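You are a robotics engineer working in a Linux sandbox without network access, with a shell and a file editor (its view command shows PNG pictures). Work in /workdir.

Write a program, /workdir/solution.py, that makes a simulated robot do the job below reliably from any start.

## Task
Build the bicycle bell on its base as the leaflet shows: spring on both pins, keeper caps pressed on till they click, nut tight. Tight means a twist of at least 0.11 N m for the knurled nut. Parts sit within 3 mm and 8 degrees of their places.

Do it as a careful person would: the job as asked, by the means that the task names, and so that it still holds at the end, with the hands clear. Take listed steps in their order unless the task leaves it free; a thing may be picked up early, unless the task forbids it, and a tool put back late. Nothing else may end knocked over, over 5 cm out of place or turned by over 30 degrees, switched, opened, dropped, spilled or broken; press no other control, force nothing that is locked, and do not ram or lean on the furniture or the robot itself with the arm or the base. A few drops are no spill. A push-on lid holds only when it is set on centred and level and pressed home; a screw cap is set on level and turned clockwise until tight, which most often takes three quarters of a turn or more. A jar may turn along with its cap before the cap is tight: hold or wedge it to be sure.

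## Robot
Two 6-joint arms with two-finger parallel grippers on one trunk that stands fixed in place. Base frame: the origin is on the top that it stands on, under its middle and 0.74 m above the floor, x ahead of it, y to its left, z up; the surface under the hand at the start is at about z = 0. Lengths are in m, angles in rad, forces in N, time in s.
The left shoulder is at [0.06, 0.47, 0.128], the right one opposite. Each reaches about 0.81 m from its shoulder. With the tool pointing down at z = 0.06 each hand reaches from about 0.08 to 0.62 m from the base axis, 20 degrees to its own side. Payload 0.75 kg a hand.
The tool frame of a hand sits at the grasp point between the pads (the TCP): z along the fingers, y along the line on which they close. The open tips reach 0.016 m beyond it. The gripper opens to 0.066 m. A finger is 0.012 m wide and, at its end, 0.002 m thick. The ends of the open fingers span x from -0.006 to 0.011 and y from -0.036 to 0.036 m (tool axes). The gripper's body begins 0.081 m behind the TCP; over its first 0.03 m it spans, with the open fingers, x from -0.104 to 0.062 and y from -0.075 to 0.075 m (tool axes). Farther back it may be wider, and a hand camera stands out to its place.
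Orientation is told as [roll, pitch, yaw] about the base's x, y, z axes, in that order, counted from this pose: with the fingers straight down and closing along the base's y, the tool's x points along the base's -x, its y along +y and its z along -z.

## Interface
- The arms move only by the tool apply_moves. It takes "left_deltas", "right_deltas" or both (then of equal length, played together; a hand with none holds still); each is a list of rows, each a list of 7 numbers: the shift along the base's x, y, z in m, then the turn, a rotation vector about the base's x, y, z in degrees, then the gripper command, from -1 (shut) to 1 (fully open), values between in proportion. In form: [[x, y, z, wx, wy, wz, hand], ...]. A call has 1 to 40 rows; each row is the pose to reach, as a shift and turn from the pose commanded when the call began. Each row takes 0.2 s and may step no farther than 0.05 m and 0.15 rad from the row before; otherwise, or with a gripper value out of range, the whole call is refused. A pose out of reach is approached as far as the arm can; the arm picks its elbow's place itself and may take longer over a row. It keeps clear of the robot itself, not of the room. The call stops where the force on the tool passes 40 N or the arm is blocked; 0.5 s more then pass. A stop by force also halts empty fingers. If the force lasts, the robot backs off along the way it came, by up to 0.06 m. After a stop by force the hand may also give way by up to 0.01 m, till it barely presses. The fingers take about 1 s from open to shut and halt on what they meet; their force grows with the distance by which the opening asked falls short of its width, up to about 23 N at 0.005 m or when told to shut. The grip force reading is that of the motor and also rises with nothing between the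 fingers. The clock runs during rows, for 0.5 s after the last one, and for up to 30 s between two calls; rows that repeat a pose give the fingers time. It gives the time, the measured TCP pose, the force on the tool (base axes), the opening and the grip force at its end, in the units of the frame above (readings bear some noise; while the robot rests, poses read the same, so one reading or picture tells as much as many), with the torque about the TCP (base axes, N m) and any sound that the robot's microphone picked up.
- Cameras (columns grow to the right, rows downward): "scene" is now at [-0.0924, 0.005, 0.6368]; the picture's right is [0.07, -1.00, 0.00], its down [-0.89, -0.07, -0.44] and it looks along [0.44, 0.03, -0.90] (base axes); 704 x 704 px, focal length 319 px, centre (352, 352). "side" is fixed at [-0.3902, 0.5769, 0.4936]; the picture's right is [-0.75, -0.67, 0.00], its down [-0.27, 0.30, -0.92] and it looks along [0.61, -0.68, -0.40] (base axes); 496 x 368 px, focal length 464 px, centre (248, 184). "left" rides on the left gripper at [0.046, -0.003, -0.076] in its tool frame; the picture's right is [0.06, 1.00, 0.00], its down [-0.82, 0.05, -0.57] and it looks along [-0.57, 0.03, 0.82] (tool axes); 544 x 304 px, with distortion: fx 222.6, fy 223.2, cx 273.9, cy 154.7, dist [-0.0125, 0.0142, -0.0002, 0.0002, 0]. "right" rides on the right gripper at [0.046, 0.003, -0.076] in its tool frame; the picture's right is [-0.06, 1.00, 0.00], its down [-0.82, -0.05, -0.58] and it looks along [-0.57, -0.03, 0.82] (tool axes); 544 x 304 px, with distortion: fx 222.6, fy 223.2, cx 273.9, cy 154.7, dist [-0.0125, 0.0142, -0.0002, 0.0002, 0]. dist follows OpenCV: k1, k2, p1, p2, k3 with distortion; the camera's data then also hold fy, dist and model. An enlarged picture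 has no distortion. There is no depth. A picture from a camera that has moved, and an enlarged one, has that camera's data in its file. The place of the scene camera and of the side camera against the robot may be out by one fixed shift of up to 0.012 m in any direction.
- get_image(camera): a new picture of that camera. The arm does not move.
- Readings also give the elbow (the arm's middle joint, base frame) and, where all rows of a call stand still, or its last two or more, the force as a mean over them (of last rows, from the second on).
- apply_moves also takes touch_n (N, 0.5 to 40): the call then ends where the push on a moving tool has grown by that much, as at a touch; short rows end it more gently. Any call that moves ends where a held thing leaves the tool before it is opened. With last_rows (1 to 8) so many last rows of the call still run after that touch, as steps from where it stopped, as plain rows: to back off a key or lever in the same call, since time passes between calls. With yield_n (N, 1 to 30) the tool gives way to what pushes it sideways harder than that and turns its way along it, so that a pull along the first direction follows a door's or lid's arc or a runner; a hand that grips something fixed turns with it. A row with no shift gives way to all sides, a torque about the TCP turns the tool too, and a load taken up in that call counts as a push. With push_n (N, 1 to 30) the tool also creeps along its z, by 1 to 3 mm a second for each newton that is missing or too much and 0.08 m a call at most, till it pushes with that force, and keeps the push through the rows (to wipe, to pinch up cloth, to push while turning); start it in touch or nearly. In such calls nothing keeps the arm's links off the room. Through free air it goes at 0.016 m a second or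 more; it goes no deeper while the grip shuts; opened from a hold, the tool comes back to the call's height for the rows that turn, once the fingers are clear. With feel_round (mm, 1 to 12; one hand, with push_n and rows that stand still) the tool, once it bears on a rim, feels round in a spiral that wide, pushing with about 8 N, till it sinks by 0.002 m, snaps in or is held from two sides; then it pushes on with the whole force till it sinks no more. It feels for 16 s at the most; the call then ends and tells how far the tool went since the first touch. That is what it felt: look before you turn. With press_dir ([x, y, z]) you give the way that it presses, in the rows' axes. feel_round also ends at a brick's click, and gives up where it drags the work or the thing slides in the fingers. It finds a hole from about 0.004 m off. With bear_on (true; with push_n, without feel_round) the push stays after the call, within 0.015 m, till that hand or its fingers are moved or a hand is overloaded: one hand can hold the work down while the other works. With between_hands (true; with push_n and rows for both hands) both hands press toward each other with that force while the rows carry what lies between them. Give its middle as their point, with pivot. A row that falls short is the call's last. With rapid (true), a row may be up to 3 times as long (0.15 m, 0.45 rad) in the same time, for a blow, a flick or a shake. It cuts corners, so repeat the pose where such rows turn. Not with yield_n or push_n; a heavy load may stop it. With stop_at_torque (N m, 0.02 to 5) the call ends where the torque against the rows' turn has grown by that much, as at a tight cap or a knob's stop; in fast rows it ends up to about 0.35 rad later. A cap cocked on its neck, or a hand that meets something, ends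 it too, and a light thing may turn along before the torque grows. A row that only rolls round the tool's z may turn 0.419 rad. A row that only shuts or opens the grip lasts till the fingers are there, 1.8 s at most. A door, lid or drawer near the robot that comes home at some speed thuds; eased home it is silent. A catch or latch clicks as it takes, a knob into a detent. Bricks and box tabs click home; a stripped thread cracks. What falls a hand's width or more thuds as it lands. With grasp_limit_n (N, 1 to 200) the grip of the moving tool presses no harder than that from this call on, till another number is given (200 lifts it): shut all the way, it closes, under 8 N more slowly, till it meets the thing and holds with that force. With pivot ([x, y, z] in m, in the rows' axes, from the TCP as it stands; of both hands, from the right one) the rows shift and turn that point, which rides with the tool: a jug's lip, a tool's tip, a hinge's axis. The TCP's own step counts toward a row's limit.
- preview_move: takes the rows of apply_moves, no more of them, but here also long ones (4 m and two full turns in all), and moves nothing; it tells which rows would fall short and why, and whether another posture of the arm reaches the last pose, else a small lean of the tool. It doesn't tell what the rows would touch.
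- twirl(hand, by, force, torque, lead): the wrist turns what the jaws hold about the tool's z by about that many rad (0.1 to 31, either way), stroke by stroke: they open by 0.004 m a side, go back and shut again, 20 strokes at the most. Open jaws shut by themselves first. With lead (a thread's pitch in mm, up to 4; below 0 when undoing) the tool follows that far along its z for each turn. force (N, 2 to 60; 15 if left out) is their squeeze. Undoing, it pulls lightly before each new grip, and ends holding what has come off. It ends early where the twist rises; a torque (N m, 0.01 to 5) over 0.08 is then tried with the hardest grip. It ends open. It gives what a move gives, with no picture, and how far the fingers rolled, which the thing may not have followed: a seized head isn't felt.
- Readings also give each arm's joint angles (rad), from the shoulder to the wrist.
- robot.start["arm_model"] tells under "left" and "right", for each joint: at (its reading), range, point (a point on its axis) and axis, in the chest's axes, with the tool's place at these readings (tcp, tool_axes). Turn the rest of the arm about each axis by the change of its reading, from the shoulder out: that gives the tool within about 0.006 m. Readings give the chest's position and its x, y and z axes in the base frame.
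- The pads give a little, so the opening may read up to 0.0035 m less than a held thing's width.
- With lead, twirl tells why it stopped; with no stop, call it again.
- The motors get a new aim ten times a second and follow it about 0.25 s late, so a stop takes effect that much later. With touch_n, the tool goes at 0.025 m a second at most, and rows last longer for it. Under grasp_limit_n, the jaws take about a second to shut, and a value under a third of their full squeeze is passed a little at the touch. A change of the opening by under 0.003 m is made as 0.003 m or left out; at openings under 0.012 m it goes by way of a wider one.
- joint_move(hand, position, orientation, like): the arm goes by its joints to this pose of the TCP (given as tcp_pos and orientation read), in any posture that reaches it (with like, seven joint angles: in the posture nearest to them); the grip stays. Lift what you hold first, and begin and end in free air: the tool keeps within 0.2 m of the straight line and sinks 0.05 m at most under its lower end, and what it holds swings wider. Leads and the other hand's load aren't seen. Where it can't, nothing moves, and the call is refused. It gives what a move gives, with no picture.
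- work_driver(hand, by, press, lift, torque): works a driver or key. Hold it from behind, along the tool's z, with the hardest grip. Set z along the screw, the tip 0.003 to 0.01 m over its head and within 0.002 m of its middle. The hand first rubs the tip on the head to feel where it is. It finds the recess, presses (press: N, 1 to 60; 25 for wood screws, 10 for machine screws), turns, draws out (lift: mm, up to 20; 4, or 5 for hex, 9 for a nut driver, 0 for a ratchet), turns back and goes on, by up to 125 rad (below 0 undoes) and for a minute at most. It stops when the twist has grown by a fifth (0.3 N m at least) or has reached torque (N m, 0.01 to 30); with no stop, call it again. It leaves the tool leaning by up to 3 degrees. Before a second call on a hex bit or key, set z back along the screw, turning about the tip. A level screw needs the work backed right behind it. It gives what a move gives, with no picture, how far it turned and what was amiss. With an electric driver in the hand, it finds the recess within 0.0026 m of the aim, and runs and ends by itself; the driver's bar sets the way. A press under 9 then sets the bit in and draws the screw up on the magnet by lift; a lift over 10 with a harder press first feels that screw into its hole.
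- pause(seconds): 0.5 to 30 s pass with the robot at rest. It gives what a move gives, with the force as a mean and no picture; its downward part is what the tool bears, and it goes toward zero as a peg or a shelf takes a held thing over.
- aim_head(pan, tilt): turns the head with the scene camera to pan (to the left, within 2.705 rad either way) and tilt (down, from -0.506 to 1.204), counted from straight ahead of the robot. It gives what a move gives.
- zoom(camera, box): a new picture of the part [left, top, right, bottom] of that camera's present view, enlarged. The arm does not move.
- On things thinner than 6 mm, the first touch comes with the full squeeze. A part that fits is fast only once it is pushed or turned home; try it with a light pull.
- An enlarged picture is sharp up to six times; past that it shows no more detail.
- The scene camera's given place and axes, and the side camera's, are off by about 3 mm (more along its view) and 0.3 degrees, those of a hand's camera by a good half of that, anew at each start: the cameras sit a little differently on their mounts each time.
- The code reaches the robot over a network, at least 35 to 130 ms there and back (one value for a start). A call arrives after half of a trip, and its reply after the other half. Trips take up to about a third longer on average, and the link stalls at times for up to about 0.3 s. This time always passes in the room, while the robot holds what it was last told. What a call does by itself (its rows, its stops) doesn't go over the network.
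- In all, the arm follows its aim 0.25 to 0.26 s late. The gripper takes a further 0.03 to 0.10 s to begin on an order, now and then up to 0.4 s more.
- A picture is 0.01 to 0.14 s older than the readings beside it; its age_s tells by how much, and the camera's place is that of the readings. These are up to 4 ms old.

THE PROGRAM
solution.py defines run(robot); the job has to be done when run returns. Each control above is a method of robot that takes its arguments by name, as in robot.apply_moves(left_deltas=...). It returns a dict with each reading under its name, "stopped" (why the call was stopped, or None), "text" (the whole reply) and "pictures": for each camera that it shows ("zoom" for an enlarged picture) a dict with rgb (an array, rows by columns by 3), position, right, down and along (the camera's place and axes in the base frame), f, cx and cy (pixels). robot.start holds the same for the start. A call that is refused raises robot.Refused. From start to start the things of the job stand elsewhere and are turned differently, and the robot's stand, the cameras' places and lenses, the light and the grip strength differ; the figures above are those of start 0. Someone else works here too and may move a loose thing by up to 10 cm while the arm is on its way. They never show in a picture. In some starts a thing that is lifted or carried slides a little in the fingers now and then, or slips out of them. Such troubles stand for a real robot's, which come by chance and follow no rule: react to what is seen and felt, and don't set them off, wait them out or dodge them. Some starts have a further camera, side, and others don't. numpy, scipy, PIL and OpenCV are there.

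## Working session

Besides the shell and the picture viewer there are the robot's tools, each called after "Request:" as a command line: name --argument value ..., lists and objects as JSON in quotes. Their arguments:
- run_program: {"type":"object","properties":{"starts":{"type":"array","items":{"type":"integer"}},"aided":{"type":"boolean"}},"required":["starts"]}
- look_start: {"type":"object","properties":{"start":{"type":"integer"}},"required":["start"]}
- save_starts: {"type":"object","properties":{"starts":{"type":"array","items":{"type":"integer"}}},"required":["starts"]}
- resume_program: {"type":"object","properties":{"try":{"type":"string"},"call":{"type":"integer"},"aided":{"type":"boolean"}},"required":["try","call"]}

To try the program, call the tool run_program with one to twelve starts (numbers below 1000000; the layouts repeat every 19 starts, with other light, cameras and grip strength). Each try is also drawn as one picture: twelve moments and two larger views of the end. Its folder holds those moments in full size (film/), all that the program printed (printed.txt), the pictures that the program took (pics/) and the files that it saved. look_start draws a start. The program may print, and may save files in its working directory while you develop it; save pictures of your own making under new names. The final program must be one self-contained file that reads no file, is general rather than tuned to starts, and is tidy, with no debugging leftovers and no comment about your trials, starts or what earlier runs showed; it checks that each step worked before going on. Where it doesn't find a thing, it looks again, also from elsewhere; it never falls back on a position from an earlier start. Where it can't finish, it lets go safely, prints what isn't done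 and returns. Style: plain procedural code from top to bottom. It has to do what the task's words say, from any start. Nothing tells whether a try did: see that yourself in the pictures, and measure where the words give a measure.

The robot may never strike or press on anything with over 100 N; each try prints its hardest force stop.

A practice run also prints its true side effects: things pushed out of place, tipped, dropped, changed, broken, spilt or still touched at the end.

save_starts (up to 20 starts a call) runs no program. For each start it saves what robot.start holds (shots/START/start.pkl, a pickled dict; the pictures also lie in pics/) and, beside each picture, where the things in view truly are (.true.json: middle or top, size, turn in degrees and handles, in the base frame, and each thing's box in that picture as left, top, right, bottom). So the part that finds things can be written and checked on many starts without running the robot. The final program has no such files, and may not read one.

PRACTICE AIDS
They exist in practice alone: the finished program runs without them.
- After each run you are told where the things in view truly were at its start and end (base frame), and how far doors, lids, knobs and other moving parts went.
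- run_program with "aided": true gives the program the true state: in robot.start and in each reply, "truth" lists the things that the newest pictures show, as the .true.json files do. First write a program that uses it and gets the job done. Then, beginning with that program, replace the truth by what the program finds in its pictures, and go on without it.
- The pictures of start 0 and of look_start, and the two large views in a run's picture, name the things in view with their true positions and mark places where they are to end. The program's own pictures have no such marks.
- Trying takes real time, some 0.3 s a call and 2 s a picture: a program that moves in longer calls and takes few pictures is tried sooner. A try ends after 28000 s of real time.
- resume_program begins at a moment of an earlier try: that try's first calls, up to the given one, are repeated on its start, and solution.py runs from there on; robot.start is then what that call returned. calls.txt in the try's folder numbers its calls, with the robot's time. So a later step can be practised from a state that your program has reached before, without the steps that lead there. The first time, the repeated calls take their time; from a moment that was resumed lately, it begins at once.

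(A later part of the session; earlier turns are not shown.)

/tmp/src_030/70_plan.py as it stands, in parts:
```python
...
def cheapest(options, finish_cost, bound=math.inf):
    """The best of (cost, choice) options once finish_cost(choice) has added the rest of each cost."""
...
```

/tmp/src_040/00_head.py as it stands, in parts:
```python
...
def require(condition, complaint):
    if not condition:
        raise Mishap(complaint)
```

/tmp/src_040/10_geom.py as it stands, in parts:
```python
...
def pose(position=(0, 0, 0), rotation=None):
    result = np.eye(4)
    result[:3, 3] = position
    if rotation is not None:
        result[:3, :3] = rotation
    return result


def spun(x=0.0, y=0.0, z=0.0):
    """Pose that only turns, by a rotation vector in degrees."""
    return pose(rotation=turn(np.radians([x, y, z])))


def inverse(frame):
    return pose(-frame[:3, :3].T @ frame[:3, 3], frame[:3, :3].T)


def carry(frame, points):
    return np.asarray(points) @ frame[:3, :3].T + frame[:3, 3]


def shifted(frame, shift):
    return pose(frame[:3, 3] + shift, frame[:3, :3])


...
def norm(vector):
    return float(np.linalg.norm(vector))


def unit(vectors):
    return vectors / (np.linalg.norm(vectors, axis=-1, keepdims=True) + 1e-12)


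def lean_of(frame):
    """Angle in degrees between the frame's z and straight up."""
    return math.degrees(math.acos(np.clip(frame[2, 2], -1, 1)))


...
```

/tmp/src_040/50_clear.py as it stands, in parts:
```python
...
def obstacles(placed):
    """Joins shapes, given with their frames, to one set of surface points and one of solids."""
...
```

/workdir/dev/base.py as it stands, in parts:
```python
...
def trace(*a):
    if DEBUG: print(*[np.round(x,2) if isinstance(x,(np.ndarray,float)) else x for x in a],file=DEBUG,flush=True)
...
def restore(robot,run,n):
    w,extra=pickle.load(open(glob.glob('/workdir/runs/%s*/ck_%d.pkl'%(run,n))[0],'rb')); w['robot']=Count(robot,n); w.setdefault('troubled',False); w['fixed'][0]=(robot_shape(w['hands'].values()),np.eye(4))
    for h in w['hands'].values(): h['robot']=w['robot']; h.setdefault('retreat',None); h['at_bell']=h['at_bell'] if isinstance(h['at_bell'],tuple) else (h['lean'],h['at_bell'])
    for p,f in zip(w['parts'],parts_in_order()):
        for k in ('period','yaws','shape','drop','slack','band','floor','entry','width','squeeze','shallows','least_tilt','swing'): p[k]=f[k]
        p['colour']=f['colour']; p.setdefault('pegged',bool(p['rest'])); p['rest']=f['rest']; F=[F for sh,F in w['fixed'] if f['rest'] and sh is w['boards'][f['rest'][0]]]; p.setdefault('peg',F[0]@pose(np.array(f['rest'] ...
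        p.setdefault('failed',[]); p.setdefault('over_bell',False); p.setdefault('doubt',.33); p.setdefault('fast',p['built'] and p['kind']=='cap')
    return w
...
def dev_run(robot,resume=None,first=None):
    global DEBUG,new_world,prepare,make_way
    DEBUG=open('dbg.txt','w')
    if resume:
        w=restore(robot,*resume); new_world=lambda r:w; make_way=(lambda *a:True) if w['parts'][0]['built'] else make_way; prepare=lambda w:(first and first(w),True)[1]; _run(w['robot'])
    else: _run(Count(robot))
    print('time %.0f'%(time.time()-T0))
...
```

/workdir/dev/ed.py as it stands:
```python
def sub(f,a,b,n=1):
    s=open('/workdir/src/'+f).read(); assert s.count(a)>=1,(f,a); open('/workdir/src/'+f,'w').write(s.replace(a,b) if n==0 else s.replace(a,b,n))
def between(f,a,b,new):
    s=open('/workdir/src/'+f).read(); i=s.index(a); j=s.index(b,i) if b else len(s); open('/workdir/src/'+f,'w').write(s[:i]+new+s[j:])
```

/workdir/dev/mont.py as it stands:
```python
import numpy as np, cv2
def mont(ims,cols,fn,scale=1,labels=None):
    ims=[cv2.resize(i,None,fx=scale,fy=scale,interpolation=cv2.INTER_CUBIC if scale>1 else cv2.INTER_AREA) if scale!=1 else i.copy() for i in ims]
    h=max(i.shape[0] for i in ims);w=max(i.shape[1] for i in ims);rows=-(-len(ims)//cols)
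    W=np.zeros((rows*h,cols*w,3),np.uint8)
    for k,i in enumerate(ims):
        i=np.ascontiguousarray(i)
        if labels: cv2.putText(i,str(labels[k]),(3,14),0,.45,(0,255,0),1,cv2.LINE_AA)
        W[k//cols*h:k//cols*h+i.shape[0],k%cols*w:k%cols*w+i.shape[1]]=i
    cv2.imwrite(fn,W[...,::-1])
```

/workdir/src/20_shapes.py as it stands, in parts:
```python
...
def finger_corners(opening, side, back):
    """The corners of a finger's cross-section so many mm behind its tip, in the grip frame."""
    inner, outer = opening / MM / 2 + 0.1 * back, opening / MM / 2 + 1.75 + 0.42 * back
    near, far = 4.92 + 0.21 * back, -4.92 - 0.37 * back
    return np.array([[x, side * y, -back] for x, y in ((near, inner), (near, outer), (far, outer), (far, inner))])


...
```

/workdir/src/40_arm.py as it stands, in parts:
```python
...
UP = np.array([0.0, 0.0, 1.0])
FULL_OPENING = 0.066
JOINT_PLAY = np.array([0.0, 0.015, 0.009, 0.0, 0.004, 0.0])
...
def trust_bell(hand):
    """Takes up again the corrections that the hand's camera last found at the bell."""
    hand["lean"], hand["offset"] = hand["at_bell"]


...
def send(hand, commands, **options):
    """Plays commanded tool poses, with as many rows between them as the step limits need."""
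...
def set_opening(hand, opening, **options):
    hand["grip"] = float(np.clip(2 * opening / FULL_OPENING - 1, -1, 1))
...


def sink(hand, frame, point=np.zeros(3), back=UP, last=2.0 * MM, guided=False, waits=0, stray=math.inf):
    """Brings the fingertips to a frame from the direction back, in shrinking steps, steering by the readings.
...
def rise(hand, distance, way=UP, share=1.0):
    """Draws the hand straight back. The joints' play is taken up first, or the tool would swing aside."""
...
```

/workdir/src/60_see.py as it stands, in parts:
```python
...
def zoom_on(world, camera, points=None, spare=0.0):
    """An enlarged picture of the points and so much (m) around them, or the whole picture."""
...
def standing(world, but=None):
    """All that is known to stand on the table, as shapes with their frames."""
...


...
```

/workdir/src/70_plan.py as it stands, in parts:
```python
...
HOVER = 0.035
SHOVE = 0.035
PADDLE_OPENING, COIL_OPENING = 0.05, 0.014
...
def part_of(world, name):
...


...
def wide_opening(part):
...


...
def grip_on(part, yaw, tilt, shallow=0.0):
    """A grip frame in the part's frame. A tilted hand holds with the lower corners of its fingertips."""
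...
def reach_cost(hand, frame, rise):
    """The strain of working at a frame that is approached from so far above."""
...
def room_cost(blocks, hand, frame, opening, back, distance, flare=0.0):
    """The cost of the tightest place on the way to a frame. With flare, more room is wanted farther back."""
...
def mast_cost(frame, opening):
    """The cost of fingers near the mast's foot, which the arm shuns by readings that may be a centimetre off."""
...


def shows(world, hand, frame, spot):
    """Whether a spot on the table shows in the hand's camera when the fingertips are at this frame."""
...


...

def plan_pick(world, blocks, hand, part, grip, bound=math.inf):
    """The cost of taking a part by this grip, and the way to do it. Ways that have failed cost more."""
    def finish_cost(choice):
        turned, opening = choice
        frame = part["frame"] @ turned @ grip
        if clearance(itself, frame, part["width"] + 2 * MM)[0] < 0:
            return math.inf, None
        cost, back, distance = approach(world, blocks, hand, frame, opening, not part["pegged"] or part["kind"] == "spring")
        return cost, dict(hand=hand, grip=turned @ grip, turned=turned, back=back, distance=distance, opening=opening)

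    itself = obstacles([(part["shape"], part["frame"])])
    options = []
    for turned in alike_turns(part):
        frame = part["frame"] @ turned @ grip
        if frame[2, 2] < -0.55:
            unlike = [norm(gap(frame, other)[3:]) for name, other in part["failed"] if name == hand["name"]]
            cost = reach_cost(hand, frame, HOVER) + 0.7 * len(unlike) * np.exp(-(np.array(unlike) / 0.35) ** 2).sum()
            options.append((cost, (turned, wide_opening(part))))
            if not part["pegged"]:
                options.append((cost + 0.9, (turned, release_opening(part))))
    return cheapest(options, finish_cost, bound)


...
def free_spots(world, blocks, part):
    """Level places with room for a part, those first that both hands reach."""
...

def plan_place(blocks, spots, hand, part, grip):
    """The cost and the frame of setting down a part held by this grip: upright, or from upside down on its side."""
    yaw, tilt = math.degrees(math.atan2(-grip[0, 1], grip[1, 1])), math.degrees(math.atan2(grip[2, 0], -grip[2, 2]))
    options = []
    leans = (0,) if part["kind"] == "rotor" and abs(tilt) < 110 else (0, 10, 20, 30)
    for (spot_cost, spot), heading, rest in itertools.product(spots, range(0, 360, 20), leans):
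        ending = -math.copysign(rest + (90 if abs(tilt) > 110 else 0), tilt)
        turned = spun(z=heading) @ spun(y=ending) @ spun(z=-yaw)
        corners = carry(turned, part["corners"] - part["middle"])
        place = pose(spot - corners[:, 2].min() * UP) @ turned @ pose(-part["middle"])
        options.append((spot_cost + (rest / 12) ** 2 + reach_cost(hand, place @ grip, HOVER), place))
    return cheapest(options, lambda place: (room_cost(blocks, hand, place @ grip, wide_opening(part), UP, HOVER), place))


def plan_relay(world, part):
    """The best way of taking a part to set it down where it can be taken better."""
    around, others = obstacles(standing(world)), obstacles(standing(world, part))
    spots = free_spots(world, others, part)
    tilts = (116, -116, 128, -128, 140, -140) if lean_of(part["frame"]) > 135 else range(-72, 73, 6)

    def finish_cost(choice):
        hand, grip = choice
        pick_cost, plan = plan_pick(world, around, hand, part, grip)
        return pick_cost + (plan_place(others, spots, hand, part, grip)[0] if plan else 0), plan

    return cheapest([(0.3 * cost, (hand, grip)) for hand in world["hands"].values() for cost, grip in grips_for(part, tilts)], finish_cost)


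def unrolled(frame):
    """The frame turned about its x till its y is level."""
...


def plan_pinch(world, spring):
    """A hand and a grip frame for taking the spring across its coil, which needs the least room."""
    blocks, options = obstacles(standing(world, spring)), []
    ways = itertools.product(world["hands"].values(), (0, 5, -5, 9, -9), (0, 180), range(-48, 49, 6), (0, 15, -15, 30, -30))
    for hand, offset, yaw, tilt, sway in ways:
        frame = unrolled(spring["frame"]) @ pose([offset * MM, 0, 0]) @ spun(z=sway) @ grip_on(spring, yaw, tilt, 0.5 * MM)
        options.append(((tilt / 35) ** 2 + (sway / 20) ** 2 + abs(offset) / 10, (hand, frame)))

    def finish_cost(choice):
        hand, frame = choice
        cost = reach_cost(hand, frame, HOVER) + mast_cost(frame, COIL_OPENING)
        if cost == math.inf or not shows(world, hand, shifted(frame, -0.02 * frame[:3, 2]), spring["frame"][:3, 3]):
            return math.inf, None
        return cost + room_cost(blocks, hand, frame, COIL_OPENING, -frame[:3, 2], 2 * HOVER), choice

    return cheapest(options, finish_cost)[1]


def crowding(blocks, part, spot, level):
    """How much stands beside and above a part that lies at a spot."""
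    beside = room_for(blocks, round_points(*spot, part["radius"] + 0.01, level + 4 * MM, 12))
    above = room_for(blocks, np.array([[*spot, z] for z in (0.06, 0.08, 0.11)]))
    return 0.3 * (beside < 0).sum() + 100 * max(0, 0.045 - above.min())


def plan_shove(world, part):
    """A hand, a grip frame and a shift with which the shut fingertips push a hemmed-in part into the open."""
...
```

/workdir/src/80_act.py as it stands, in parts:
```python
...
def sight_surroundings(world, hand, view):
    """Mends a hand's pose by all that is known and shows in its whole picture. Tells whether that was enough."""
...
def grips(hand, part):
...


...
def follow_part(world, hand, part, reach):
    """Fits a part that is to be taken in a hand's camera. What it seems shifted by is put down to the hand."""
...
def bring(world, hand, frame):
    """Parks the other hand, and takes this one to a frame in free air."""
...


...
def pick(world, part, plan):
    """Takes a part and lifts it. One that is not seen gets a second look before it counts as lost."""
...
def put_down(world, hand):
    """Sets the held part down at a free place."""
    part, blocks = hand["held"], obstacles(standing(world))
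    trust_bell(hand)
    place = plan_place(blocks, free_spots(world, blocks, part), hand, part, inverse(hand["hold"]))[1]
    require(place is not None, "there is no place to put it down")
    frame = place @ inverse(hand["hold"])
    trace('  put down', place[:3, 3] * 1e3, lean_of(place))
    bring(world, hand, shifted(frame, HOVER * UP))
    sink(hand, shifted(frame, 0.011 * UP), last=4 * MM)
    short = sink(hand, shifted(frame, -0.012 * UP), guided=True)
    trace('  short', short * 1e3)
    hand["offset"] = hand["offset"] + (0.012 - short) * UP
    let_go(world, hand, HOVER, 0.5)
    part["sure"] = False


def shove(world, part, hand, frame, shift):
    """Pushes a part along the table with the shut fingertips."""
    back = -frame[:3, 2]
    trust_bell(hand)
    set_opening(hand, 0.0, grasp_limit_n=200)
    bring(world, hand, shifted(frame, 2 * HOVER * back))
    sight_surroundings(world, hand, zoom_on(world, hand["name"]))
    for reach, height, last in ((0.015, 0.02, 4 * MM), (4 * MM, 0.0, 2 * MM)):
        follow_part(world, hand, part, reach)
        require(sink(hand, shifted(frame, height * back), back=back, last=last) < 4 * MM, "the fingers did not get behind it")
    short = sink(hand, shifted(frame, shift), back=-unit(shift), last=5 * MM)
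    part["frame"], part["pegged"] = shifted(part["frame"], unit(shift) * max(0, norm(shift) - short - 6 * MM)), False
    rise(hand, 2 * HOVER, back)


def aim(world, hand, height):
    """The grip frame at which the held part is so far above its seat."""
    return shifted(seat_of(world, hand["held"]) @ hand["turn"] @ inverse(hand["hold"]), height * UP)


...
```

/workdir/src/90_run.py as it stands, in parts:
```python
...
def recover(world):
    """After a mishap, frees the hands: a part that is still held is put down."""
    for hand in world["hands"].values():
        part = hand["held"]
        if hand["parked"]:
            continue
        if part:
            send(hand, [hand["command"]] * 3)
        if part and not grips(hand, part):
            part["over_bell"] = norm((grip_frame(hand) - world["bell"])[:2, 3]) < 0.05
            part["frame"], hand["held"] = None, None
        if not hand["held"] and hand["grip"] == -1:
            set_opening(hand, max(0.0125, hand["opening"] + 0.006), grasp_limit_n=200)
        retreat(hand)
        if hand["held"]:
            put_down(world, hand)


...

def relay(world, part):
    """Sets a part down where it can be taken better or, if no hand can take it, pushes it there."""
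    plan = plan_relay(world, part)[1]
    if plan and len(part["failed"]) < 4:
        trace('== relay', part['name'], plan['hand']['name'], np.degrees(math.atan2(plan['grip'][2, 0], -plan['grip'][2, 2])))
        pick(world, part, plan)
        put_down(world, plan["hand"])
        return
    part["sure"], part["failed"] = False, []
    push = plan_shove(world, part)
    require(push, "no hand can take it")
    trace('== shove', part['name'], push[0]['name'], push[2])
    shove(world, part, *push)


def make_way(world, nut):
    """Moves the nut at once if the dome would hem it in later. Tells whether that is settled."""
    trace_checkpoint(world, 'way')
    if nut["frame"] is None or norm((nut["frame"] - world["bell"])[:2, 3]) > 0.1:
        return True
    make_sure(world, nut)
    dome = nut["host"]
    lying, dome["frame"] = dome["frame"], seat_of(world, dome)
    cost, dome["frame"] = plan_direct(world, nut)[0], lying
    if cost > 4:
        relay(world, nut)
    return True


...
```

```bash
cd /workdir; cat dev/base.py | head -220; cat dev/drop.py; cat dev/plan.py
```

```text
import sys,glob,pickle,json,time
sys.path.insert(0,'/workdir/dev')
from mont import mont
for _f in sorted(glob.glob('/workdir/src/*.py')): exec(compile(open(_f).read(),_f,'exec'))
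np.set_printoptions(precision=3,suppress=True,linewidth=170)
def overlay(view,items,covers=(),k=2,crop=None):
    im=cv2.resize(view['rgb'],None,fx=k,fy=k,interpolation=cv2.INTER_CUBIC)
    for j,(shape,frame) in enumerate(items):
        _,_,px,_=seen_edges(shape,frame,view,covers)
        for u,v in px: cv2.circle(im,(int(((u+.5)*k-.5)*16),int(((v+.5)*k-.5)*16)),12,[(0,255,0),(255,0,255),(0,255,255),(255,255,0)][j%4],-1,cv2.LINE_AA,4)
    return im
def loadpic(f):
    c=json.load(open(f.replace('.png','.json'))); c={k:(np.array(v) if isinstance(v,list) else v) for k,v in c.items()}
    c['rgb']=cv2.imread(f)[...,::-1].copy(); return prepared(c)
DEBUG=None
def trace(*a):
    if DEBUG: print(*[np.round(x,2) if isinstance(x,(np.ndarray,float)) else x for x in a],file=DEBUG,flush=True)
VIEWS=[0]
def trace_view(name,view,items,covers=()):
    if DEBUG:
        import os; os.makedirs('v',exist_ok=True); VIEWS[0]+=1; trace('  [v%d %s]'%(VIEWS[0],name))
        cv2.imwrite('v/%03d_%s.jpg'%(VIEWS[0],name),overlay(view,items,covers,k=2 if view['rgb'].shape[1]<600 else 1)[...,::-1],[1,88])
        pickle.dump(dict(view={k:view[k] for k in('f','cx','cy','frame','camera')},rgb=cv2.imencode('.png',view['rgb'])[1],frames=[f for _,f in items],covers=[(len(c[0]['points']),c[1],c[2]) for c in covers]),open('v/%03d.pkl'%VIEWS[0],'wb'))
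def trace_reply(reply):
    if DEBUG:
        L=[l for l in reply.get('text','').split('\n') if not l.startswith(('left_','right_','clock','chest','head pan','left joints allow','right joints allow','stops so far')) and l.strip()]
        if L or reply.get('stopped'): trace('  REPLY',reply.get('stopped'),' | '.join(L)[:600])
class Count:
    def __init__(s,r,n=0): s.r=r; s.start=r.start; s.Refused=r.Refused; s.n=n
    def __getattr__(s,n):
        def f(**k):
            s.n+=1; return getattr(s.r,n)(**k)
        return f
def checkpoint(w,label,extra=None):
    r=w['robot']; w['robot']=None
    for h in w['hands'].values(): h['robot']=None; h['reply']={k:v for k,v in h['reply'].items() if k!='pictures'}
    pickle.dump((w,extra),open('ck_%d.pkl'%r.n,'wb')); w['robot']=r
    for h in w['hands'].values(): h['robot']=r
    trace('#### checkpoint',r.n,label,'t=%.0f'%(time.time()-T0))
def restore(robot,run,n):
    w,extra=pickle.load(open(glob.glob('/workdir/runs/%s*/ck_%d.pkl'%(run,n))[0],'rb')); w['robot']=Count(robot,n); w.setdefault('troubled',False); w['fixed'][0]=(robot_shape(w['hands'].values()),np.eye(4))
    for h in w['hands'].values(): h['robot']=w['robot']; h.setdefault('retreat',None); h['at_bell']=h['at_bell'] if isinstance(h['at_bell'],tuple) else (h['lean'],h['at_bell'])
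    for p,f in zip(w['parts'],parts_in_order()):
        for k in ('period','yaws','shape','drop','slack','band','floor','entry','width','squeeze','shallows','least_tilt','swing'): p[k]=f[k]
        p['colour']=f['colour']; p.setdefault('pegged',bool(p['rest'])); p['rest']=f['rest']; F=[F for sh,F in w['fixed'] if f['rest'] and sh is w['boards'][f['rest'][0]]]; p.setdefault('peg',F[0]@pose(np.array(f['rest'][1:])*MM) if F else None)
        p.setdefault('failed',[]); p.setdefault('over_bell',False); p.setdefault('doubt',.33); p.setdefault('fast',p['built'] and p['kind']=='cap')
    return w
T0=time.time()
DEG=np.array([1e3,1e3,1e3,57.3,57.3,57.3])
def trace_truth(w,part):
    if DEBUG and 'truth' in w['robot'].start:
        T=w['robot'].get_image(camera='scene').get('truth') or []; T+=w['robot'].get_image(camera=[h for h in w['hands'].values() if not h['parked']][0]['name']).get('truth') or []
        T={(t['name'],tuple(t['centre'])):t for t in T if np.hypot(*(np.array(t['centre'][:2])-w['bell'][:2,3]))<.06}
        trace('  TRUTH bell yaw %.1f'%yaw_of(w['bell']),'; '.join('%s %s z%s y%.0f t%.0f'%(t['name'].split()[-1],t['centre'][:2],t['foot_top_z'],t['yaw'],t['tilt']) for t in T.values()))
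def trace_checkpoint(w,label):
    if DEBUG and not any(p['name']==label and p['built'] and (p['fast'] or p['kind'] not in('cap','nut')) for p in w['parts']): checkpoint(w,label)
_run=run
def dev_run(robot,resume=None,first=None):
    global DEBUG,new_world,prepare,make_way
    DEBUG=open('dbg.txt','w')
    if resume:
        w=restore(robot,*resume); new_world=lambda r:w; make_way=(lambda *a:True) if w['parts'][0]['built'] else make_way; prepare=lambda w:(first and first(w),True)[1]; _run(w['robot'])
    else: _run(Count(robot))
    print('time %.0f'%(time.time()-T0))
def trace_route(blocks,hand,route):
    if DEBUG:
        R=[min(travel_room(blocks,hand,a) for a in np.linspace(p,q,int(length_of(p,q)/.04)+2)) for p,q in zip(route,route[1:])]
        trace('  travel',hand['name'],len(route),np.round(np.array(R)*1e3),np.round(np.array([travel_room(blocks,hand,route[0]),travel_room(blocks,hand,route[-1])])*1e3))
def trace_identify(world,part,view,spot,reach,frame,like):
    if not DEBUG: return
    T=[t for t in TRUTH.values() if t['name'].split()[-1]==part['kind']]; c=carry(frame,part['middle'])
    t=min(T,key=lambda t:norm(np.array(t['centre'][:2])-c[:2]),default=None)
    trace('  identify',part['name'],view['camera'],np.round(c*1e3),round(lean_of(frame)),like,*(['| true',np.round(np.array(t['centre'])*1e3),t['tilt']] if t else []))
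    hand=world['hands'].get(view['camera'])
    pickle.dump(dict(n=VIEWS[0],part=part['name'],spot=spot,reach=reach,truth=T,like=like,frame=frame,bell=world['bell'],fixed=[(len(s['solids']),len(s['points']),F) for s,F in world['fixed']],
        parts=[{k:p[k] for k in('frame','built','rest','pegged')} for p in world['parts']],table=world['lenses'][view['camera']]['table'],finger=hand and (hand['opening'],grip_frame(hand))),open('v/id_%03d.pkl'%VIEWS[0],'wb'))
TRUTH={}
CHAOS=dict(p=0,arm=None,left=0,rng=None,world=None,done={})
def _count_getattr(s,n):
    def f(**k):
        s.n+=1; C=CHAOS; w=C['world']; drop=False
        if n=='apply_moves' and C['p'] and w:
            key=[q for q in k if q.endswith('_deltas')][0]; h=w['hands'][key[:-7]]
            if h['held'] is None: C['arm']=None
            elif C['arm'] is None and len(k[key])>8:
                C['arm']=h['held']['name']; C['left']=-1
                if C['rng'].random()<C['p'] and not C['done'].get(C['arm']) and C['arm'] in C['kinds']: C['left']=0 if C['rng'].random()<C.get('early',.6) else int(C['rng'].integers(1,16))
            if C['arm'] and C['left']>=0:
                if C['left']==0:
                    R=k[key]; i=int(C['rng'].integers(0,len(R))); R=(R+[R[-1]]*3)[:min(40,i+4)]; g=min(1,2*(h['opening']+.012)/.066-1)
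                    k[key]=[r[:6]+[g if j>=i else r[6]] for j,r in enumerate(R)]; drop=True; C['done'][C['arm']]=1
                C['left']-=1
        r=getattr(s.r,n)(**k)
        if drop:
            s.n+=1; r=dict(s.r.apply_moves(**{key:[[0]*6+[-1]]*3})); r['stopped']='CHAOS the held thing left the tool'; trace('CHAOS drop',C['arm'],r[key[:-7]+'_tcp_pos'])
        T=r.get('truth') or []
        for name in {t['name'] for t in T}:
            new=[t for t in T if t['name']==name]
            if len(new)>1 or name.split()[-1] not in('ring','cap'):
                for q in [q for q in TRUTH if q[0]==name]: del TRUTH[q]
            for t in new: TRUTH[name,tuple(t['centre'])]=t
        return r
    return f
Count.__getattr__=_count_getattr
def chaos_run(robot,p,kinds=None,tries=7):
    global new_world,persist
    _nw,_ps=new_world,persist
    def new_world(r):
        CHAOS['world']=_nw(r); return CHAOS['world']
    def persist(world,what,n,step,*a):
        ok=_ps(world,what,min(n,tries),step,*a)
        if not ok and step is fit_on:
            trace('GIVEUP',what); print('GIVEUP',what); a[0]['frame']=None
            return what not in('lever','rotor','dome')
        return ok
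    CHAOS.update(p=p,kinds=kinds or [q['name'] for q in parts_in_order()],rng=np.random.default_rng(int(abs(robot.start['left_tcp_pos'][0])*1e4+abs(robot.start['right_tcp_pos'][2])*1e5)))
    dev_run(robot)
FEAT={}
exec(open('/workdir/dev/plan.py').read().split("if __name__")[0])
rng=np.random.default_rng(int(sys.argv[1])); kinds=sys.argv[2].split(','); N=int(sys.argv[3])
def rest_pose(p):
    k=p['kind']; r=rng.random()
    if k=='spring': T=spun(x=rng.uniform(-90,90))
    elif k=='rotor': T=[np.eye(4),spun(x=90),spun(x=46),spun(x=180),spun(y=21)][rng.integers(5)]
    elif k in('cap','nut'): T=[np.eye(4),spun(x=90),spun(x=180)][rng.integers(3)]
    elif k=='ring': T=np.eye(4)
    else: T=[np.eye(4),spun(x=180)][rng.integers(2)]
    return spun(z=rng.uniform(0,360))@T
for kind in kinds:
  res=[]
  for it in range(N):
    n=rng.integers(19); w=offline(n); w['leaflet']=None
    for p in w['parts']:
        if p['kind']==kind: break
        p['frame']=seat_of(w,p); p['built']=True
    O=obstacles(standing(w,p)); a=p['frame'][:3,3]; b=w['bell'][:3,3]; T=rest_pose(p)
    for _ in range(500):
        xy=(a+(b-a)*rng.random())[:2]+rng.normal(0,.03,2); lv=[l for l in LEVELS[1:] if room_for(O,np.array([[*xy,l-.002]]))[0]<0][0]
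        F=pose([*xy,0])@T@pose(-p['middle']); F[2,3]+=lv-carry(F,p['corners'])[:,2].min()
        if room_for(O,carry(F,np.concatenate([s['skin'] for s in p['shape']['solids']]))).min()>-1e-4: break
    p['frame']=settled(p,F); p['pegged']=False; s='%d %s l%.0f'%(n,np.round(carry(F,p['middle'])*1e3).astype(int),lean_of(p['frame'])); t0=time.time(); ok=False
    for k in range(4):
        c,pl=plan_direct(w,p)
        if pl: s+=' %s(%.1f)'%(desc(p,pl),c); ok=True; break
        c,pl=plan_relay(w,p)
        if not pl: s+=' FAIL'; break
        B=obstacles(standing(w,p)); F0=F=plan_place(B,free_spots(w,B,p),pl['hand'],p,pl['grip'])[1]
        s+=' [%s(%.1f)>l%.0f]'%(desc(p,pl),c,lean_of(F))
        if kind!='spring':
            z=F[:3,2]; z2=UP if z[2]>.7 else unit(z*[1,1,0]); F=pose(F[:3,3],turn(unit(np.cross(z,z2))*math.acos(min(1,z@z2)))@F[:3,:3]); F[2,3]+=carry(F0,p['corners'])[:,2].min()-carry(F,p['corners'])[:,2].min()
        p['frame']=settled(p,F)
    res.append(ok)
    if not ok or len(sys.argv)>4: print('  ',kind,s,'%.0fs'%(time.time()-t0),'d_bell %.0f'%(norm((xy-b[:2]))*1e3),flush=True)
  print(kind,sum(res),'of',N,flush=True)
exec(open('/workdir/dev/base.py').read())
from fake import Fake
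def offline(n):
    r=Fake(n); H={k:new_hand(r,k) for k in('left','right')}; D=pickle.load(open(f'/workdir/dev/w{n}.pkl','rb')); st=pickle.load(open(f'/workdir/shots/{n}/start.pkl','rb'))
    w=dict(robot=r,hands=H,lenses={k:lens_of(st['pictures'][k],new_hand(type('R',(),dict(start=st)),k)['read']) for k in H},fixed=[(robot_shape(H.values()),np.eye(4))],parts=parts_in_order(),stand=stand_shape(),post=post_shape(),bell=D['S'])
    w['fixed']+=[(w['stand'],D['S']),(gear_board_shape(),D['B'][0]),(dome_board_shape(),D['B'][1])]+([(leaflet_shape(),D['L'])] if D['L'] is not None else [])
    T={t['name'].split()[-1]:t for t in r.truth}
    for p,F in zip(w['parts'],D['P']):
        t=T.get(p['kind'])
        if F is None or (p['kind']=='nut' and t['tilt']==0): F=pose([*(t['centre'][:2]+D['B'][0][:2,3]-[u for u in r.truth if u['name']=='gear board'][0]['centre'][:2]),t['foot_top_z'][0]])@spun(z=t['yaw'])
        if not p['rest']: F[2,3]+=t['centre'][2]-carry(F,p['middle'])[2]
        p['frame']=F
    return w
def desc(p,pl):
    G=pl['grip']; return '%s%s%.0f%s'%(p['kind'][:2],pl['hand']['name'][0].upper(),np.degrees(math.atan2(G[2,0],-G[2,2])),('r%.0f'%np.degrees(math.asin(G[2,1])) if abs(G[2,1])>.01 else '')+('s' if pl['back'][2]<.999 else ''))
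if __name__=='__main__':
  for n in eval(sys.argv[1]):
    w=offline(n); t0=time.time(); s='%d:'%n
    for p in w['parts']:
        on=len(sys.argv)<3 or p['kind'] in sys.argv[2]
        for k in range(4 if on else 0):
            c,pl=plan_direct(w,p)
            if pl: s+=' %s(%.1f)'%(desc(p,pl),c); break
            c,pl=plan_relay(w,p)
            if not pl: s+=' %s-FAIL'%p['kind']; break
            B=obstacles(standing(w,p)); F0=F=plan_place(B,free_spots(w,B,p),pl['hand'],p,pl['grip'])[1]
            s+=' [%s(%.1f)>%s]'%(desc(p,pl),c,np.round(F[:3,3]*100).astype(int))
            z=F[:3,2]; z2=UP if z[2]>.7 else unit(z*[1,1,0]); F=pose(F[:3,3],turn(unit(np.cross(z,z2))*math.acos(min(1,z@z2)))@F[:3,:3]); F[2,3]+=carry(F0,p['corners'])[:,2].min()-carry(F,p['corners'])[:,2].min(); p['frame']=F; p['pegged']=False
        p['frame']=seat_of(w,p); p['built']=True
        if on and p['kind']=='cap':
            pl=plan_press(w,p); s+=' P%s'%(pl[0]['name'][0]+'%.0f'%(180-lean_of(pl[1])) if pl else '-FAIL')
        if on and p['name']=='second cap':
            pl=plan_turning(w,p['host'] or p); s+=' T%s'%(desc(p,pl)[2:] if pl else '-FAIL')
        if p['name'] in('lever','second cap'):
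            pl=plan_centring(w,w['parts'][0]); s+=' C%s'%(pl[0]['name'][0]+'%.0f'%np.degrees(math.asin(pl[1][2,0])) if pl else '-FAIL')
        if on and p['kind']=='nut':
            h,f=plan_screwing(w,p); s+=' S%s%.1f'%(h['name'][0],reach_cost(h,shifted(f,-HOVER*UP),HOVER))
    print(s,'%.0fs'%(time.time()-t0),flush=True)
```

```bash
cd /workdir; sed -n '/^def parts_in_order/,$p' src/20_shapes.py; cat dev/chaos_stub.py; cat dev/idt.py; cat dev/ed.py
```

```text
def parts_in_order():
    """The parts in the order of the leaflet."""
    lever = new_part("lever", lever_shape(), "red", 12, 6.3, 3.4, 9.2, 360, seat=(*LEVER_PIN, 0), rest=(0, -40, 45, 23),
                     slack=4 * MM, swing=30)
    spring = new_part("spring", spring_shape(), "grey", 39.5, 0, -2.9, 5.4, 180, host=lever, rest=(0, 50, 45, 25),
                      drop=2.7 * MM, squeeze=7, shallows=(0, 0.8, 1.5), yaws=[90], least_tilt=-30)
    gear = new_part("gear", gear_shape(), "grey", 25.5, 6.3, 3.6, 9.2, 360, seat=(*GEAR_PIN, 0), rest=(0, -55, -50, 23),
                    slack=4 * MM, yaws=TEETH)
    rotor = new_part("rotor", rotor_shape(), "blue", 14, 21, 15.5, 52, 180, seat=(0, 0, 0), slack=0.012, swing=90)
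    rings = [new_part("ring", ring_shape(), "grey", 18, 1.5, -1.5, 9.5, name=name + " ring", host=rotor, shallows=(0, 2.2),
                      seat=(x, 0, 13.5), rest=(1, peg, -55, 23)) for name, x, peg in (("first", -21, -70), ("second", 21, -15))]
    caps = [new_part("cap", cap_shape(), "black", 12, 4.5, 2.0, 5.5, name=name + " cap", host=rotor,
                     seat=(x, 0, 17.5), rest=(1, peg, -55, 20)) for name, x, peg in (("first", -21, 35), ("second", 21, 80))]
    dome = new_part("dome", dome_shape(), "gold", 24, 30.5, 27, 17, seat=(0, 0, 10), slack=6 * MM)
    nut = new_part("nut", nut_shape(), "grey", 16, 5, 1.5, 7, host=dome, seat=(0, 0, 35), drop=4.8 * MM)
    return [lever, spring, gear, rotor, *rings, *caps, dome, nut]
exec(open('/workdir/dev/base.py').read())
def run(robot): chaos_run(robot, 0.35, None, 10)
# offline identify cases: case(file) -> world, part, view, record
exec(open('/workdir/dev/base.py').read())
import os
PARTS=parts_in_order(); _W={}
def loadview(f):
    d=pickle.load(open(f,'rb')); v=d['view']; F=v['frame']
    view=prepared(dict(v,rgb=cv2.imdecode(d['rgb'],1),right=F[:3,0],down=F[:3,1],along=F[:3,2],position=F[:3,3])); return view
def run_world(run):
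    if run not in _W:
        w,_=pickle.load(open(sorted(glob.glob(run+'/ck_*.pkl'))[0],'rb'))
        _W[run]=w
    return _W[run]
SH=dict(stand=stand_shape(),gear=gear_board_shape(),dome=dome_board_shape(),leaflet=leaflet_shape())
def case(f):
    r=pickle.load(open(f,'rb')); run=os.path.dirname(os.path.dirname(f)); w0=run_world(run)
    view=loadview('%s/v/%03d.pkl'%(run,r['n']))
    old={(len(s['solids']),len(s['points'])):s for s,_ in w0['fixed']}
    def new(s): return SH['stand'] if s is w0['stand'] else SH['leaflet'] if s is w0['leaflet'] else SH['gear'] if s is w0['boards'][0] else SH['dome'] if s is w0['boards'][1] else robot_shape(w0['hands'].values())
    w=dict(w0,fixed=[(new(old[a,b]),F) for a,b,F in r['fixed']],bell=r['bell'],stand=SH['stand'],leaflet=SH['leaflet'],boards=[SH['gear'],SH['dome']])
    w['parts']=[dict(p,frame=q['frame'],built=q['built'],pegged=bool(q.get('pegged',q['rest']))) for p,q in zip(PARTS,r['parts'])]
    for p in w['parts']:
        F=[F for s,F in w['fixed'] if p['rest'] and s is w['boards'][p['rest'][0]]]
        p['peg']=F[0]@pose(np.array(p['rest'][1:])*MM) if F else None
    w['lenses']={k:dict(l,table=r['table']) for k,l in w0['lenses'].items()}
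    if r['finger']:
        h=dict(w['hands'][view['camera']],opening=r['finger'][0],read=r['finger'][1],offset=np.zeros(3),lean=np.eye(3),tips=np.zeros(3),held=None)
        w['hands']=dict(w['hands']); w['hands'][view['camera']]=h
    return w,part_of(w,r['part']),view,r
def verdict(part,frame,r):
    c=carry(frame,part['middle']); best=None
    for t in r['truth']:
        d=norm(np.array(t['centre'][:2])-c[:2]); dz=abs(t['centre'][2]-c[2]); dt=abs(lean_of(frame)-t['tilt'])
        if part['kind'] in('ring','spring'): dt=min(dt,abs(180-lean_of(frame)-t['tilt']))
        if best is None or d<best[0]: best=(d,dz,dt)
    if best is None or best[0]>.02: return 'false'
    return 'good' if best[0]<.013 and best[1]<.004 and best[2]<16 else 'posed'
def sub(f,a,b,n=1):
    s=open('/workdir/src/'+f).read(); assert s.count(a)>=1,(f,a); open('/workdir/src/'+f,'w').write(s.replace(a,b) if n==0 else s.replace(a,b,n))
def between(f,a,b,new):
    s=open('/workdir/src/'+f).read(); i=s.index(a); j=s.index(b,i) if b else len(s); open('/workdir/src/'+f,'w').write(s[:i]+new+s[j:])
```

```bash
cd /workdir; ls runs | tail -10; grep -n 'MISHAP\|== \|identify \|####\|CHAOS\|put down' runs/041_start11/dbg.txt | cut -c1-170 | head -50; ls runs/041_start11/ck*; cat dev/fake.py | head -40
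```

```text
040_start7
040_start9
041_start11
041_start12
041_start14
041_start18
041_start3
041_start4
041_start8
041_start9
17:  identify dome scene [ 356. -193.   33.] 2 0.86 | true [ 355. -198.   32.] 0
19:  identify dome scene [ 356. -193.   33.] 2 0.85 | true [ 355. -198.   32.] 0
21:  identify nut scene [415.  82.   7.] 0 0.56 | true [ 260. -317.    7.] 0
23:  identify nut scene [ 262. -312.    7.] 0 0.69 | true [ 260. -317.    7.] 0
44:  identify rotor left [392.  90.  13.] 1 0.93 | true [392.  85.  13.] 0
45:#### checkpoint 45 lever t=74
46:== plan lever left 12.0
132:== knock 208
133:== centre left 0.0
173:#### checkpoint 146 spring t=145
174:== centre left 0.0
210:== plan spring left 24.0
247:CHAOS drop spring [0.2375, 0.156, 0.1552]
248:  REPLY CHAOS the held thing left the tool 
249:MISHAP spring CHAOS the held thing left the tool
250:#### checkpoint 212 spring t=186
253:  identify spring scene [253. 166.  17.] 25 0.03 | true [183. 145.  17.] 135
255:  identify spring scene [182. 148.  17.] 87 0.86 | true [183. 145.  17.] 135
257:  identify spring scene [258. 166.  17.] 84 0.04 | true [183. 145.  17.] 135
259:  identify spring scene [182. 148.  17.] 65 0.87 | true [183. 145.  17.] 135
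261:  identify spring scene [ 534. -168.    3.] 56 0.08 | true [183. 145.  17.] 135
266:  identify spring left [182. 148.  17.] 34 0.74 | true [183. 145.  17.] 135
267:== plan spring left 36.0
370:MISHAP spring the lever has swung away
374:MISHAP spring there is no place to put it down
375:MISHAP spring there is no place to put it down
376:MISHAP spring there is no place to put it down
377:MISHAP spring there is no place to put it down
378:MISHAP spring there is no place to put it down
379:MISHAP spring there is no place to put it down
381:MISHAP lever there is no place to put it down
382:MISHAP lever there is no place to put it down
383:MISHAP lever there is no place to put it down
384:MISHAP arms there is no place to put it down
385:MISHAP arms there is no place to put it down
386:MISHAP arms there is no place to put it down
runs/041_start11/ck_146.pkl
runs/041_start11/ck_212.pkl
runs/041_start11/ck_45.pkl
import pickle,glob,cv2,numpy as np
class Fake:
    """offline robot: scene zoom from the 6x mosaic of the parked survey"""
    def __init__(s,n):
        o=pickle.load(open(glob.glob(f'/workdir/runs/01[34]_start{n}/out.pkl')[0],'rb')); s.scene=o['scene']; s.start=dict(o['start']); s.pics=0
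        s.truth=pickle.load(open(f'/workdir/shots/{n}/start.pkl','rb')).get('truth') 
        import json
        T={}
        for f in glob.glob(f'/workdir/shots/{n}/pics/*.true.json'):
            for t in json.load(open(f))['things']: T[(t['name'],tuple(t['centre']))]=t
        for t in o['truth'] or []: T[(t['name'],tuple(t['centre']))]=t
        s.truth=list(T.values())
        uv=np.array([t[0] for t in o['tiles']]); s.lo=uv.min(0); n=(uv.max(0)-s.lo)//118+1
        s.lo=s.lo-118; n=n+2
        s.big=cv2.warpAffine(s.scene['rgb'],np.array([[704/118,0,(.5-s.lo[0])*704/118-.5],[0,704/118,(.5-s.lo[1])*704/118-.5]]),(n[0]*704,n[1]*704),flags=cv2.INTER_CUBIC)
        for (u,v),p in o['tiles']:
            a,b=(u-s.lo[0])//118*704,(v-s.lo[1])//118*704; s.big[b:b+704,a:a+704]=cv2.imdecode(p['rgb'],1)
        (u,v),p=o['tiles'][0]; s.k=p['f']/s.scene['f']; s.cx=p['cx']+704; s.cy=p['cy']+704; s.p=p
    def get_image(s,camera): s.pics+=1; return dict(pictures={camera:dict(s.scene)})
    def aim_head(s,**k): pass
    def zoom(s,camera,box):
        s.pics+=1; l,t,r,b=box; z=704/max(r-l,b-t); m=z/s.k; x0=(l-s.lo[0])*s.k; y0=(t-s.lo[1])*s.k
        src=s.big if m>.7 else cv2.GaussianBlur(s.big,(0,0),.35/m)
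        im=cv2.warpAffine(src,np.array([[m,0,(.5-x0)*m-.5],[0,m,(.5-y0)*m-.5]]),(round((r-l)*z),round((b-t)*z)),flags=cv2.INTER_LINEAR)
        return dict(pictures=dict(zoom=dict(s.p,rgb=im,f=s.p['f']*m,cx=(s.cx-x0)*m,cy=(s.cy-y0)*m)))
```

```bash
cd /workdir; grep -h '  shut' runs/041_start*/dbg.txt | awk '{print $2}' | sort -n | head -5; cat > /tmp/e1.py <<'EOF'
exec(open('/workdir/dev/ed.py').read())
between('70_plan.py','def plan_place','def plan_relay','''def plan_place(blocks, spots, hand, part, grip):
    """The cost and the frame of setting down a part held by this grip: upright, or from upside down on its side."""
    yaw, tilt = math.degrees(math.atan2(-grip[0, 1], grip[1, 1])), math.degrees(math.atan2(grip[2, 0], -grip[2, 2]))
    tips = carry(grip, np.concatenate([finger_corners(part["width"], side, 0) for side in (-1, 1)]) * MM)
    flip, options = 90 * (abs(tilt) > 110), []
    rests = (0,) if part["kind"] == "rotor" and not flip else (0, 10, 20, 30)
    for (spot_cost, spot), heading, rest in itertools.product(spots, range(0, 360, 20), rests + (abs(tilt) - flip,) * last_resort):
        turned = spun(z=heading) @ spun(y=-math.copysign(rest + flip, tilt)) @ spun(z=-yaw)
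        lowest = carry(turned, np.r_[part["corners"], tips] - part["middle"])[:, 2].min()
        place = pose(spot - lowest * UP) @ turned @ pose(-part["middle"])
        options.append((spot_cost + (rest / 12) ** 2 + reach_cost(hand, place @ grip, HOVER), place))
    return cheapest(options, lambda place: (room_cost(blocks, hand, place @ grip, wide_opening(part), UP, HOVER), place))


''')
sub('70_plan.py','def plan_place(blocks, spots, hand, part, grip):\n    """The cost and the frame of setting down a part held by this grip: upright, or from upside down on its side."""',
'def plan_place(blocks, spots, hand, part, grip, last_resort=False):\n    """The cost and the frame of setting down a part held by this grip: upright, or from upside down on its side.\n\n    As a last resort, the hand stands upright and the part leans as it must."""')
sub('70_plan.py','''    flip, options = 90 * (abs(tilt) > 110), []
    rests = (0,) if part["kind"] == "rotor" and not flip else (0, 10, 20, 30)
    for (spot_cost, spot), heading, rest in itertools.product(spots, range(0, 360, 20), rests + (abs(tilt) - flip,) * last_resort):
''','''    flip, options = 90 * (abs(tilt) > 110), []
    rests = ([0] if part["kind"] == "rotor" and not flip else [0, 10, 20, 30]) + [abs(tilt) - flip] * last_resort
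    for (spot_cost, spot), heading, rest in itertools.product(spots, range(0, 360, 20), rests):
''')
between('70_plan.py','def plan_pinch','def crowding','''def plan_pinch(world, spring):
    """A hand, a grip and a grip frame for taking the spring across its coil, which needs the least room."""
    blocks, options = obstacles(standing(world, spring)), []
    ways = itertools.product(world["hands"].values(), (0, 5, -5, 9, -9), (0, 180), range(-48, 49, 6), (0, 15, -15, 30, -30))
    for hand, offset, yaw, tilt, sway in ways:
        along, grip = pose([offset * MM, 0, 0]), grip_on(spring, yaw, tilt, 0.5 * MM)
        frame = unrolled(spring["frame"]) @ along @ spun(z=sway) @ grip
        cost = (tilt / 35) ** 2 + (sway / 20) ** 2 + abs(offset) / 10 + failure_cost(spring, hand, frame)
        options.append((cost, (hand, along @ grip, frame)))

    def finish_cost(choice):
        hand, _, frame = choice
        cost = reach_cost(hand, frame, HOVER) + mast_cost(frame, COIL_OPENING)
        if cost == math.inf or not shows(world, hand, shifted(frame, -0.02 * frame[:3, 2]), spring["frame"][:3, 3]):
            return math.inf, None
        return cost + room_cost(blocks, hand, frame, COIL_OPENING, -frame[:3, 2], 2 * HOVER), choice

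    return cheapest(options, finish_cost)[1]


''')
sub('70_plan.py','''def plan_pick(world, blocks, hand, part, grip, bound=math.inf):
    """The cost of taking a part by this grip, and the way to do it. Ways that have failed cost more."""''','''def failure_cost(part, hand, frame):
    """The cost of taking a part in much the same way as has failed before."""
    unlike = np.array([norm(gap(frame, other)[3:]) for name, other in part["failed"] if name == hand["name"]])
    return 0.7 * len(unlike) * np.exp(-(unlike / 0.35) ** 2).sum()


def plan_pick(world, blocks, hand, part, grip, bound=math.inf):
    """The cost of taking a part by this grip, and the way to do it."""''')
sub('70_plan.py','''            unlike = [norm(gap(frame, other)[3:]) for name, other in part["failed"] if name == hand["name"]]
            cost = reach_cost(hand, frame, HOVER) + 0.7 * len(unlike) * np.exp(-(np.array(unlike) / 0.35) ** 2).sum()
''','''            cost = reach_cost(hand, frame, HOVER) + failure_cost(part, hand, frame)
''')
sub('80_act.py','part, inverse(hand["hold"]))[1]','part, inverse(hand["hold"]), True)[1]')
between('80_act.py','def shove','def aim(','''def reach_for(world, part, hand, frame, opening):
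    """Brings the fingertips, along their length, to a frame beside or around a loose part."""
    back = -frame[:3, 2]
    trust_bell(hand)
    set_opening(hand, opening, grasp_limit_n=200)
    bring(world, hand, shifted(frame, 2 * HOVER * back))
    sight_surroundings(world, hand, zoom_on(world, hand["name"]))
    for reach, height, last in ((0.015, 0.03, 5 * MM), (4 * MM, 0.012, 3 * MM), (2 * MM, 0.0, 2 * MM)):
        follow_part(world, hand, part, reach)
        require(sink(hand, shifted(frame, height * back), back=back, last=last) < 4 * MM, "the fingers did not get down to it")


def fish_out(world, spring, hand, grip, frame):
    """Takes a hemmed-in spring across its coil, and sets it down in the open."""
    spring["failed"].append((hand["name"], frame))
    spring["sure"] = False
    reach_for(world, spring, hand, frame, COIL_OPENING)
    set_opening(hand, 0.0, grasp_limit_n=spring["squeeze"])
    trace('  shut', hand['opening'] * 1e3)
    require(hand["opening"] > SHUT, "the fingers missed it")
    hand.update(held=spring, hold=inverse(grip))
    spring.update(failed=[], pegged=False, over_bell=False)
    rise(hand, 2 * HOVER, -frame[:3, 2])
    put_down(world, hand)


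def shove(world, part, hand, frame, shift):
    """Pushes a part along the table with the shut fingertips."""
    reach_for(world, part, hand, frame, 0.0)
    short = sink(hand, shifted(frame, shift), back=-unit(shift), last=5 * MM)
    part["frame"], part["pegged"] = shifted(part["frame"], unit(shift) * max(0, norm(shift) - short - 6 * MM)), False
    rise(hand, 2 * HOVER, -frame[:3, 2])


''')
sub('40_arm.py','FULL_OPENING = 0.066','SHUT, FULL_OPENING = 1.5 * MM, 0.066')
sub('90_run.py','''            send(hand, [hand["command"]] * 3)
        if part and not grips(hand, part):''','''            send(hand, [hand["command"]] * 8)
        if part and hand["opening"] < SHUT:''')
between('90_run.py','def relay','def make_way','''def relay(world, part):
    """Sets a part down where it can be taken better or, if no hand can take it, pushes it there."""
    hopeful = len(part["failed"]) < 4
    plan = hopeful and plan_relay(world, part)[1]
    pinch = hopeful and not plan and part["kind"] == "spring" and plan_pinch(world, part)
    if plan:
        trace('== relay', part['name'], plan['hand']['name'], np.degrees(math.atan2(plan['grip'][2, 0], -plan['grip'][2, 2])))
        pick(world, part, plan)
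        put_down(world, plan["hand"])
    elif pinch:
        trace('== pinch', pinch[0]['name'], 180 - lean_of(pinch[2]))
        fish_out(world, part, *pinch)
    else:
        part["sure"], part["failed"] = False, []
        push = plan_shove(world, part)
        require(push, "no hand can take it")
        trace('== shove', part['name'], push[0]['name'], push[2])
        shove(world, part, *push)


''')
s=open('/workdir/dev/drop.py').read()
s=s.replace("        if not pl: s+=' FAIL'; break\n","""        if not pl:
            q=kind=='spring' and plan_pinch(w,p)
            if q:
                B=obstacles(standing(w,p)); F=plan_place(B,free_spots(w,B,p),q[0],p,q[1],True)[1]; s+=' PINCH%.0f%s'%(180-lean_of(q[2]),'' if F is not None else ' NOPLACE'); ok=True; print('  ',kind,s); break
            q=plan_shove(w,p)
            if q: s+=' SHOVE'; p['frame']=shifted(p['frame'],q[2]*.8); continue
            s+=' FAIL'; break
""")
open('/workdir/dev/drop.py','w').write(s)
EOF
python /tmp/e1.py; cat > /tmp/t1.py <<'EOF'
exec(open('/workdir/dev/base.py').read())
class R: start={}; Refused=None
for run,n in (('041_start4',236),('041_start4',262),('041_start14',263)):
    w=restore(R,run,n); p=part_of(w,'spring'); t0=time.time()
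    if p['frame'] is None: print(run,n,'none'); continue
    q=plan_pinch(w,p); print(run,n,p['frame'][:3,3],lean_of(p['frame']),q and (q[0]['name'],180-lean_of(q[2])),time.time()-t0)
    q=plan_shove(w,p); print('  shove',q and (q[0]['name'],180-lean_of(q[1]),q[2]),time.time()-t0)
EOF
(python /tmp/t1.py &  timeout 400 python dev/drop.py 1 spring 50; wait)
```

```text
10.2
10.3
10.3
10.4
10.4
   spring 8 [188 -76  17] l64 PINCH24
   spring 9 [250 -40   3] l7 FAIL 15s d_bell 26
041_start4 236 none
041_start4 262 [ 0.286 -0.117  0.003] 0.21330772095121062 ('right', 41.99941495602593) 2.1898281574249268
  shove None 27.126349210739136
041_start14 263 none
   spring 3 [162  61   3] l83 FAIL 13s d_bell 20
   spring 6 [282  90   3] l2 PINCH30
   spring 15 [329 102   3] l14 PINCH48
   spring 5 [270  50   3] l52 PINCH30
   spring 11 [331 102   3] l1 FAIL 13s d_bell 13
   spring 11 [337 157   3] l23 PINCH18
   spring 4 [274 -35   3] l23 PINCH30
   spring 11 [289  88   3] l4 PINCH36
   spring 1 [274  68   3] l84 PINCH36
   spring 10 [200 101  17] l62 PINCH18
   spring 14 [330 -16   3] l9 PINCH42
   spring 17 [314 115   3] l42 PINCH48
   spring 11 [272  86   3] l84 PINCH30
   spring 18 [136  90   3] l6 PINCH42
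   spring 14 [348   1   3] l84 PINCH36
   spring 0 [234 106   3] l60 PINCH42
   spring 9 [280  11   3] l27 PINCH18
   spring 7 [180  99   3] l78 PINCH42
   spring 7 [167  88   3] l1 PINCH48
   spring 3 [212  64   3] l40 PINCH30
   spring 14 [284  30   3] l60 PINCH36
   spring 9 [275 -58   3] l61 PINCH48
   spring 18 [226  26   3] l68 PINCH18
   spring 10 [283  56   3] l56 PINCH48
   spring 5 [203  13   9] l8 FAIL 15s d_bell 30
   spring 9 [271 -11   3] l37 PINCH30
   spring 8 [120 -78   3] l13 PINCH30
   spring 2 [325 163   3] l64 PINCH6
   spring 12 [252 -17   3] l53 PINCH48
   spring 6 [274 100   3] l53 PINCH36
   spring 4 [ 242 -111    3] l35 PINCH36
   spring 9 [206 -91   3] l31 PINCH6
   spring 14 [342  47   3] l78 PINCH30
   spring 0 [240 109   3] l73 SHOVE PINCH48
   spring 5 [239  50   3] l8 PINCH42
spring 46 of 50
```

```bash
cd /workdir; sed -n 340,372p runs/041_start11/dbg.txt | cut -c1-200 | grep -v '   sink\|   rise'; cat > solution.py <<'EOF'
exec(open('/workdir/dev/base.py').read())
def run(robot):
    global persist
    _ps=persist
    def persist(world,what,n,step,*a):
        if what not in('spring','arms','survey'): return what=='lever' and step is fit_on
        return _ps(world,what,min(n,9),step,*a)
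    dev_run(robot, resume=('041_start4', 262))
EOF
```

```text
  short 1.22
  [v73 spring]
  part spring 0.54 [-0.28 -0.1   0.91 -2.15  1.7  -1.01]
  [v74 fixed]
  fixed 0.65 [ 0.35  0.13  0.28 -0.16 -0.21 -0.15] [-5.08 -4.2   0.67] [ 0.96  0.73 -3.3 ]
  off spring [ 1.04 -1.07  4.02  0.16 -0.95  5.67] -1.55 2.88
  seated False [ 0.25 -1.39  4.6  -2.7   0.6  -1.39]
  [v75 spring]
  part spring 0.47 [-0.25  0.05  0.39 -1.72 -0.24  0.55]
  [v76 fixed]
  fixed 0.65 [-1.15 -0.54 -0.43  0.05  0.1   0.48] [-5.38 -4.44  0.49] [ 0.87  0.98 -3.15]
  [v77 fixed]
  fixed 0.75 [-0.01  0.02  0.06  0.01 -0.03 -0.26] [-4.33 -3.63  0.88] [ 0.93  0.88 -3.62]
  [v78 lever]
  part lever 0.64 [ 0.32  0.08 -0.1  -2.46 -1.91  7.79]
MISHAP spring the lever has swung away
```

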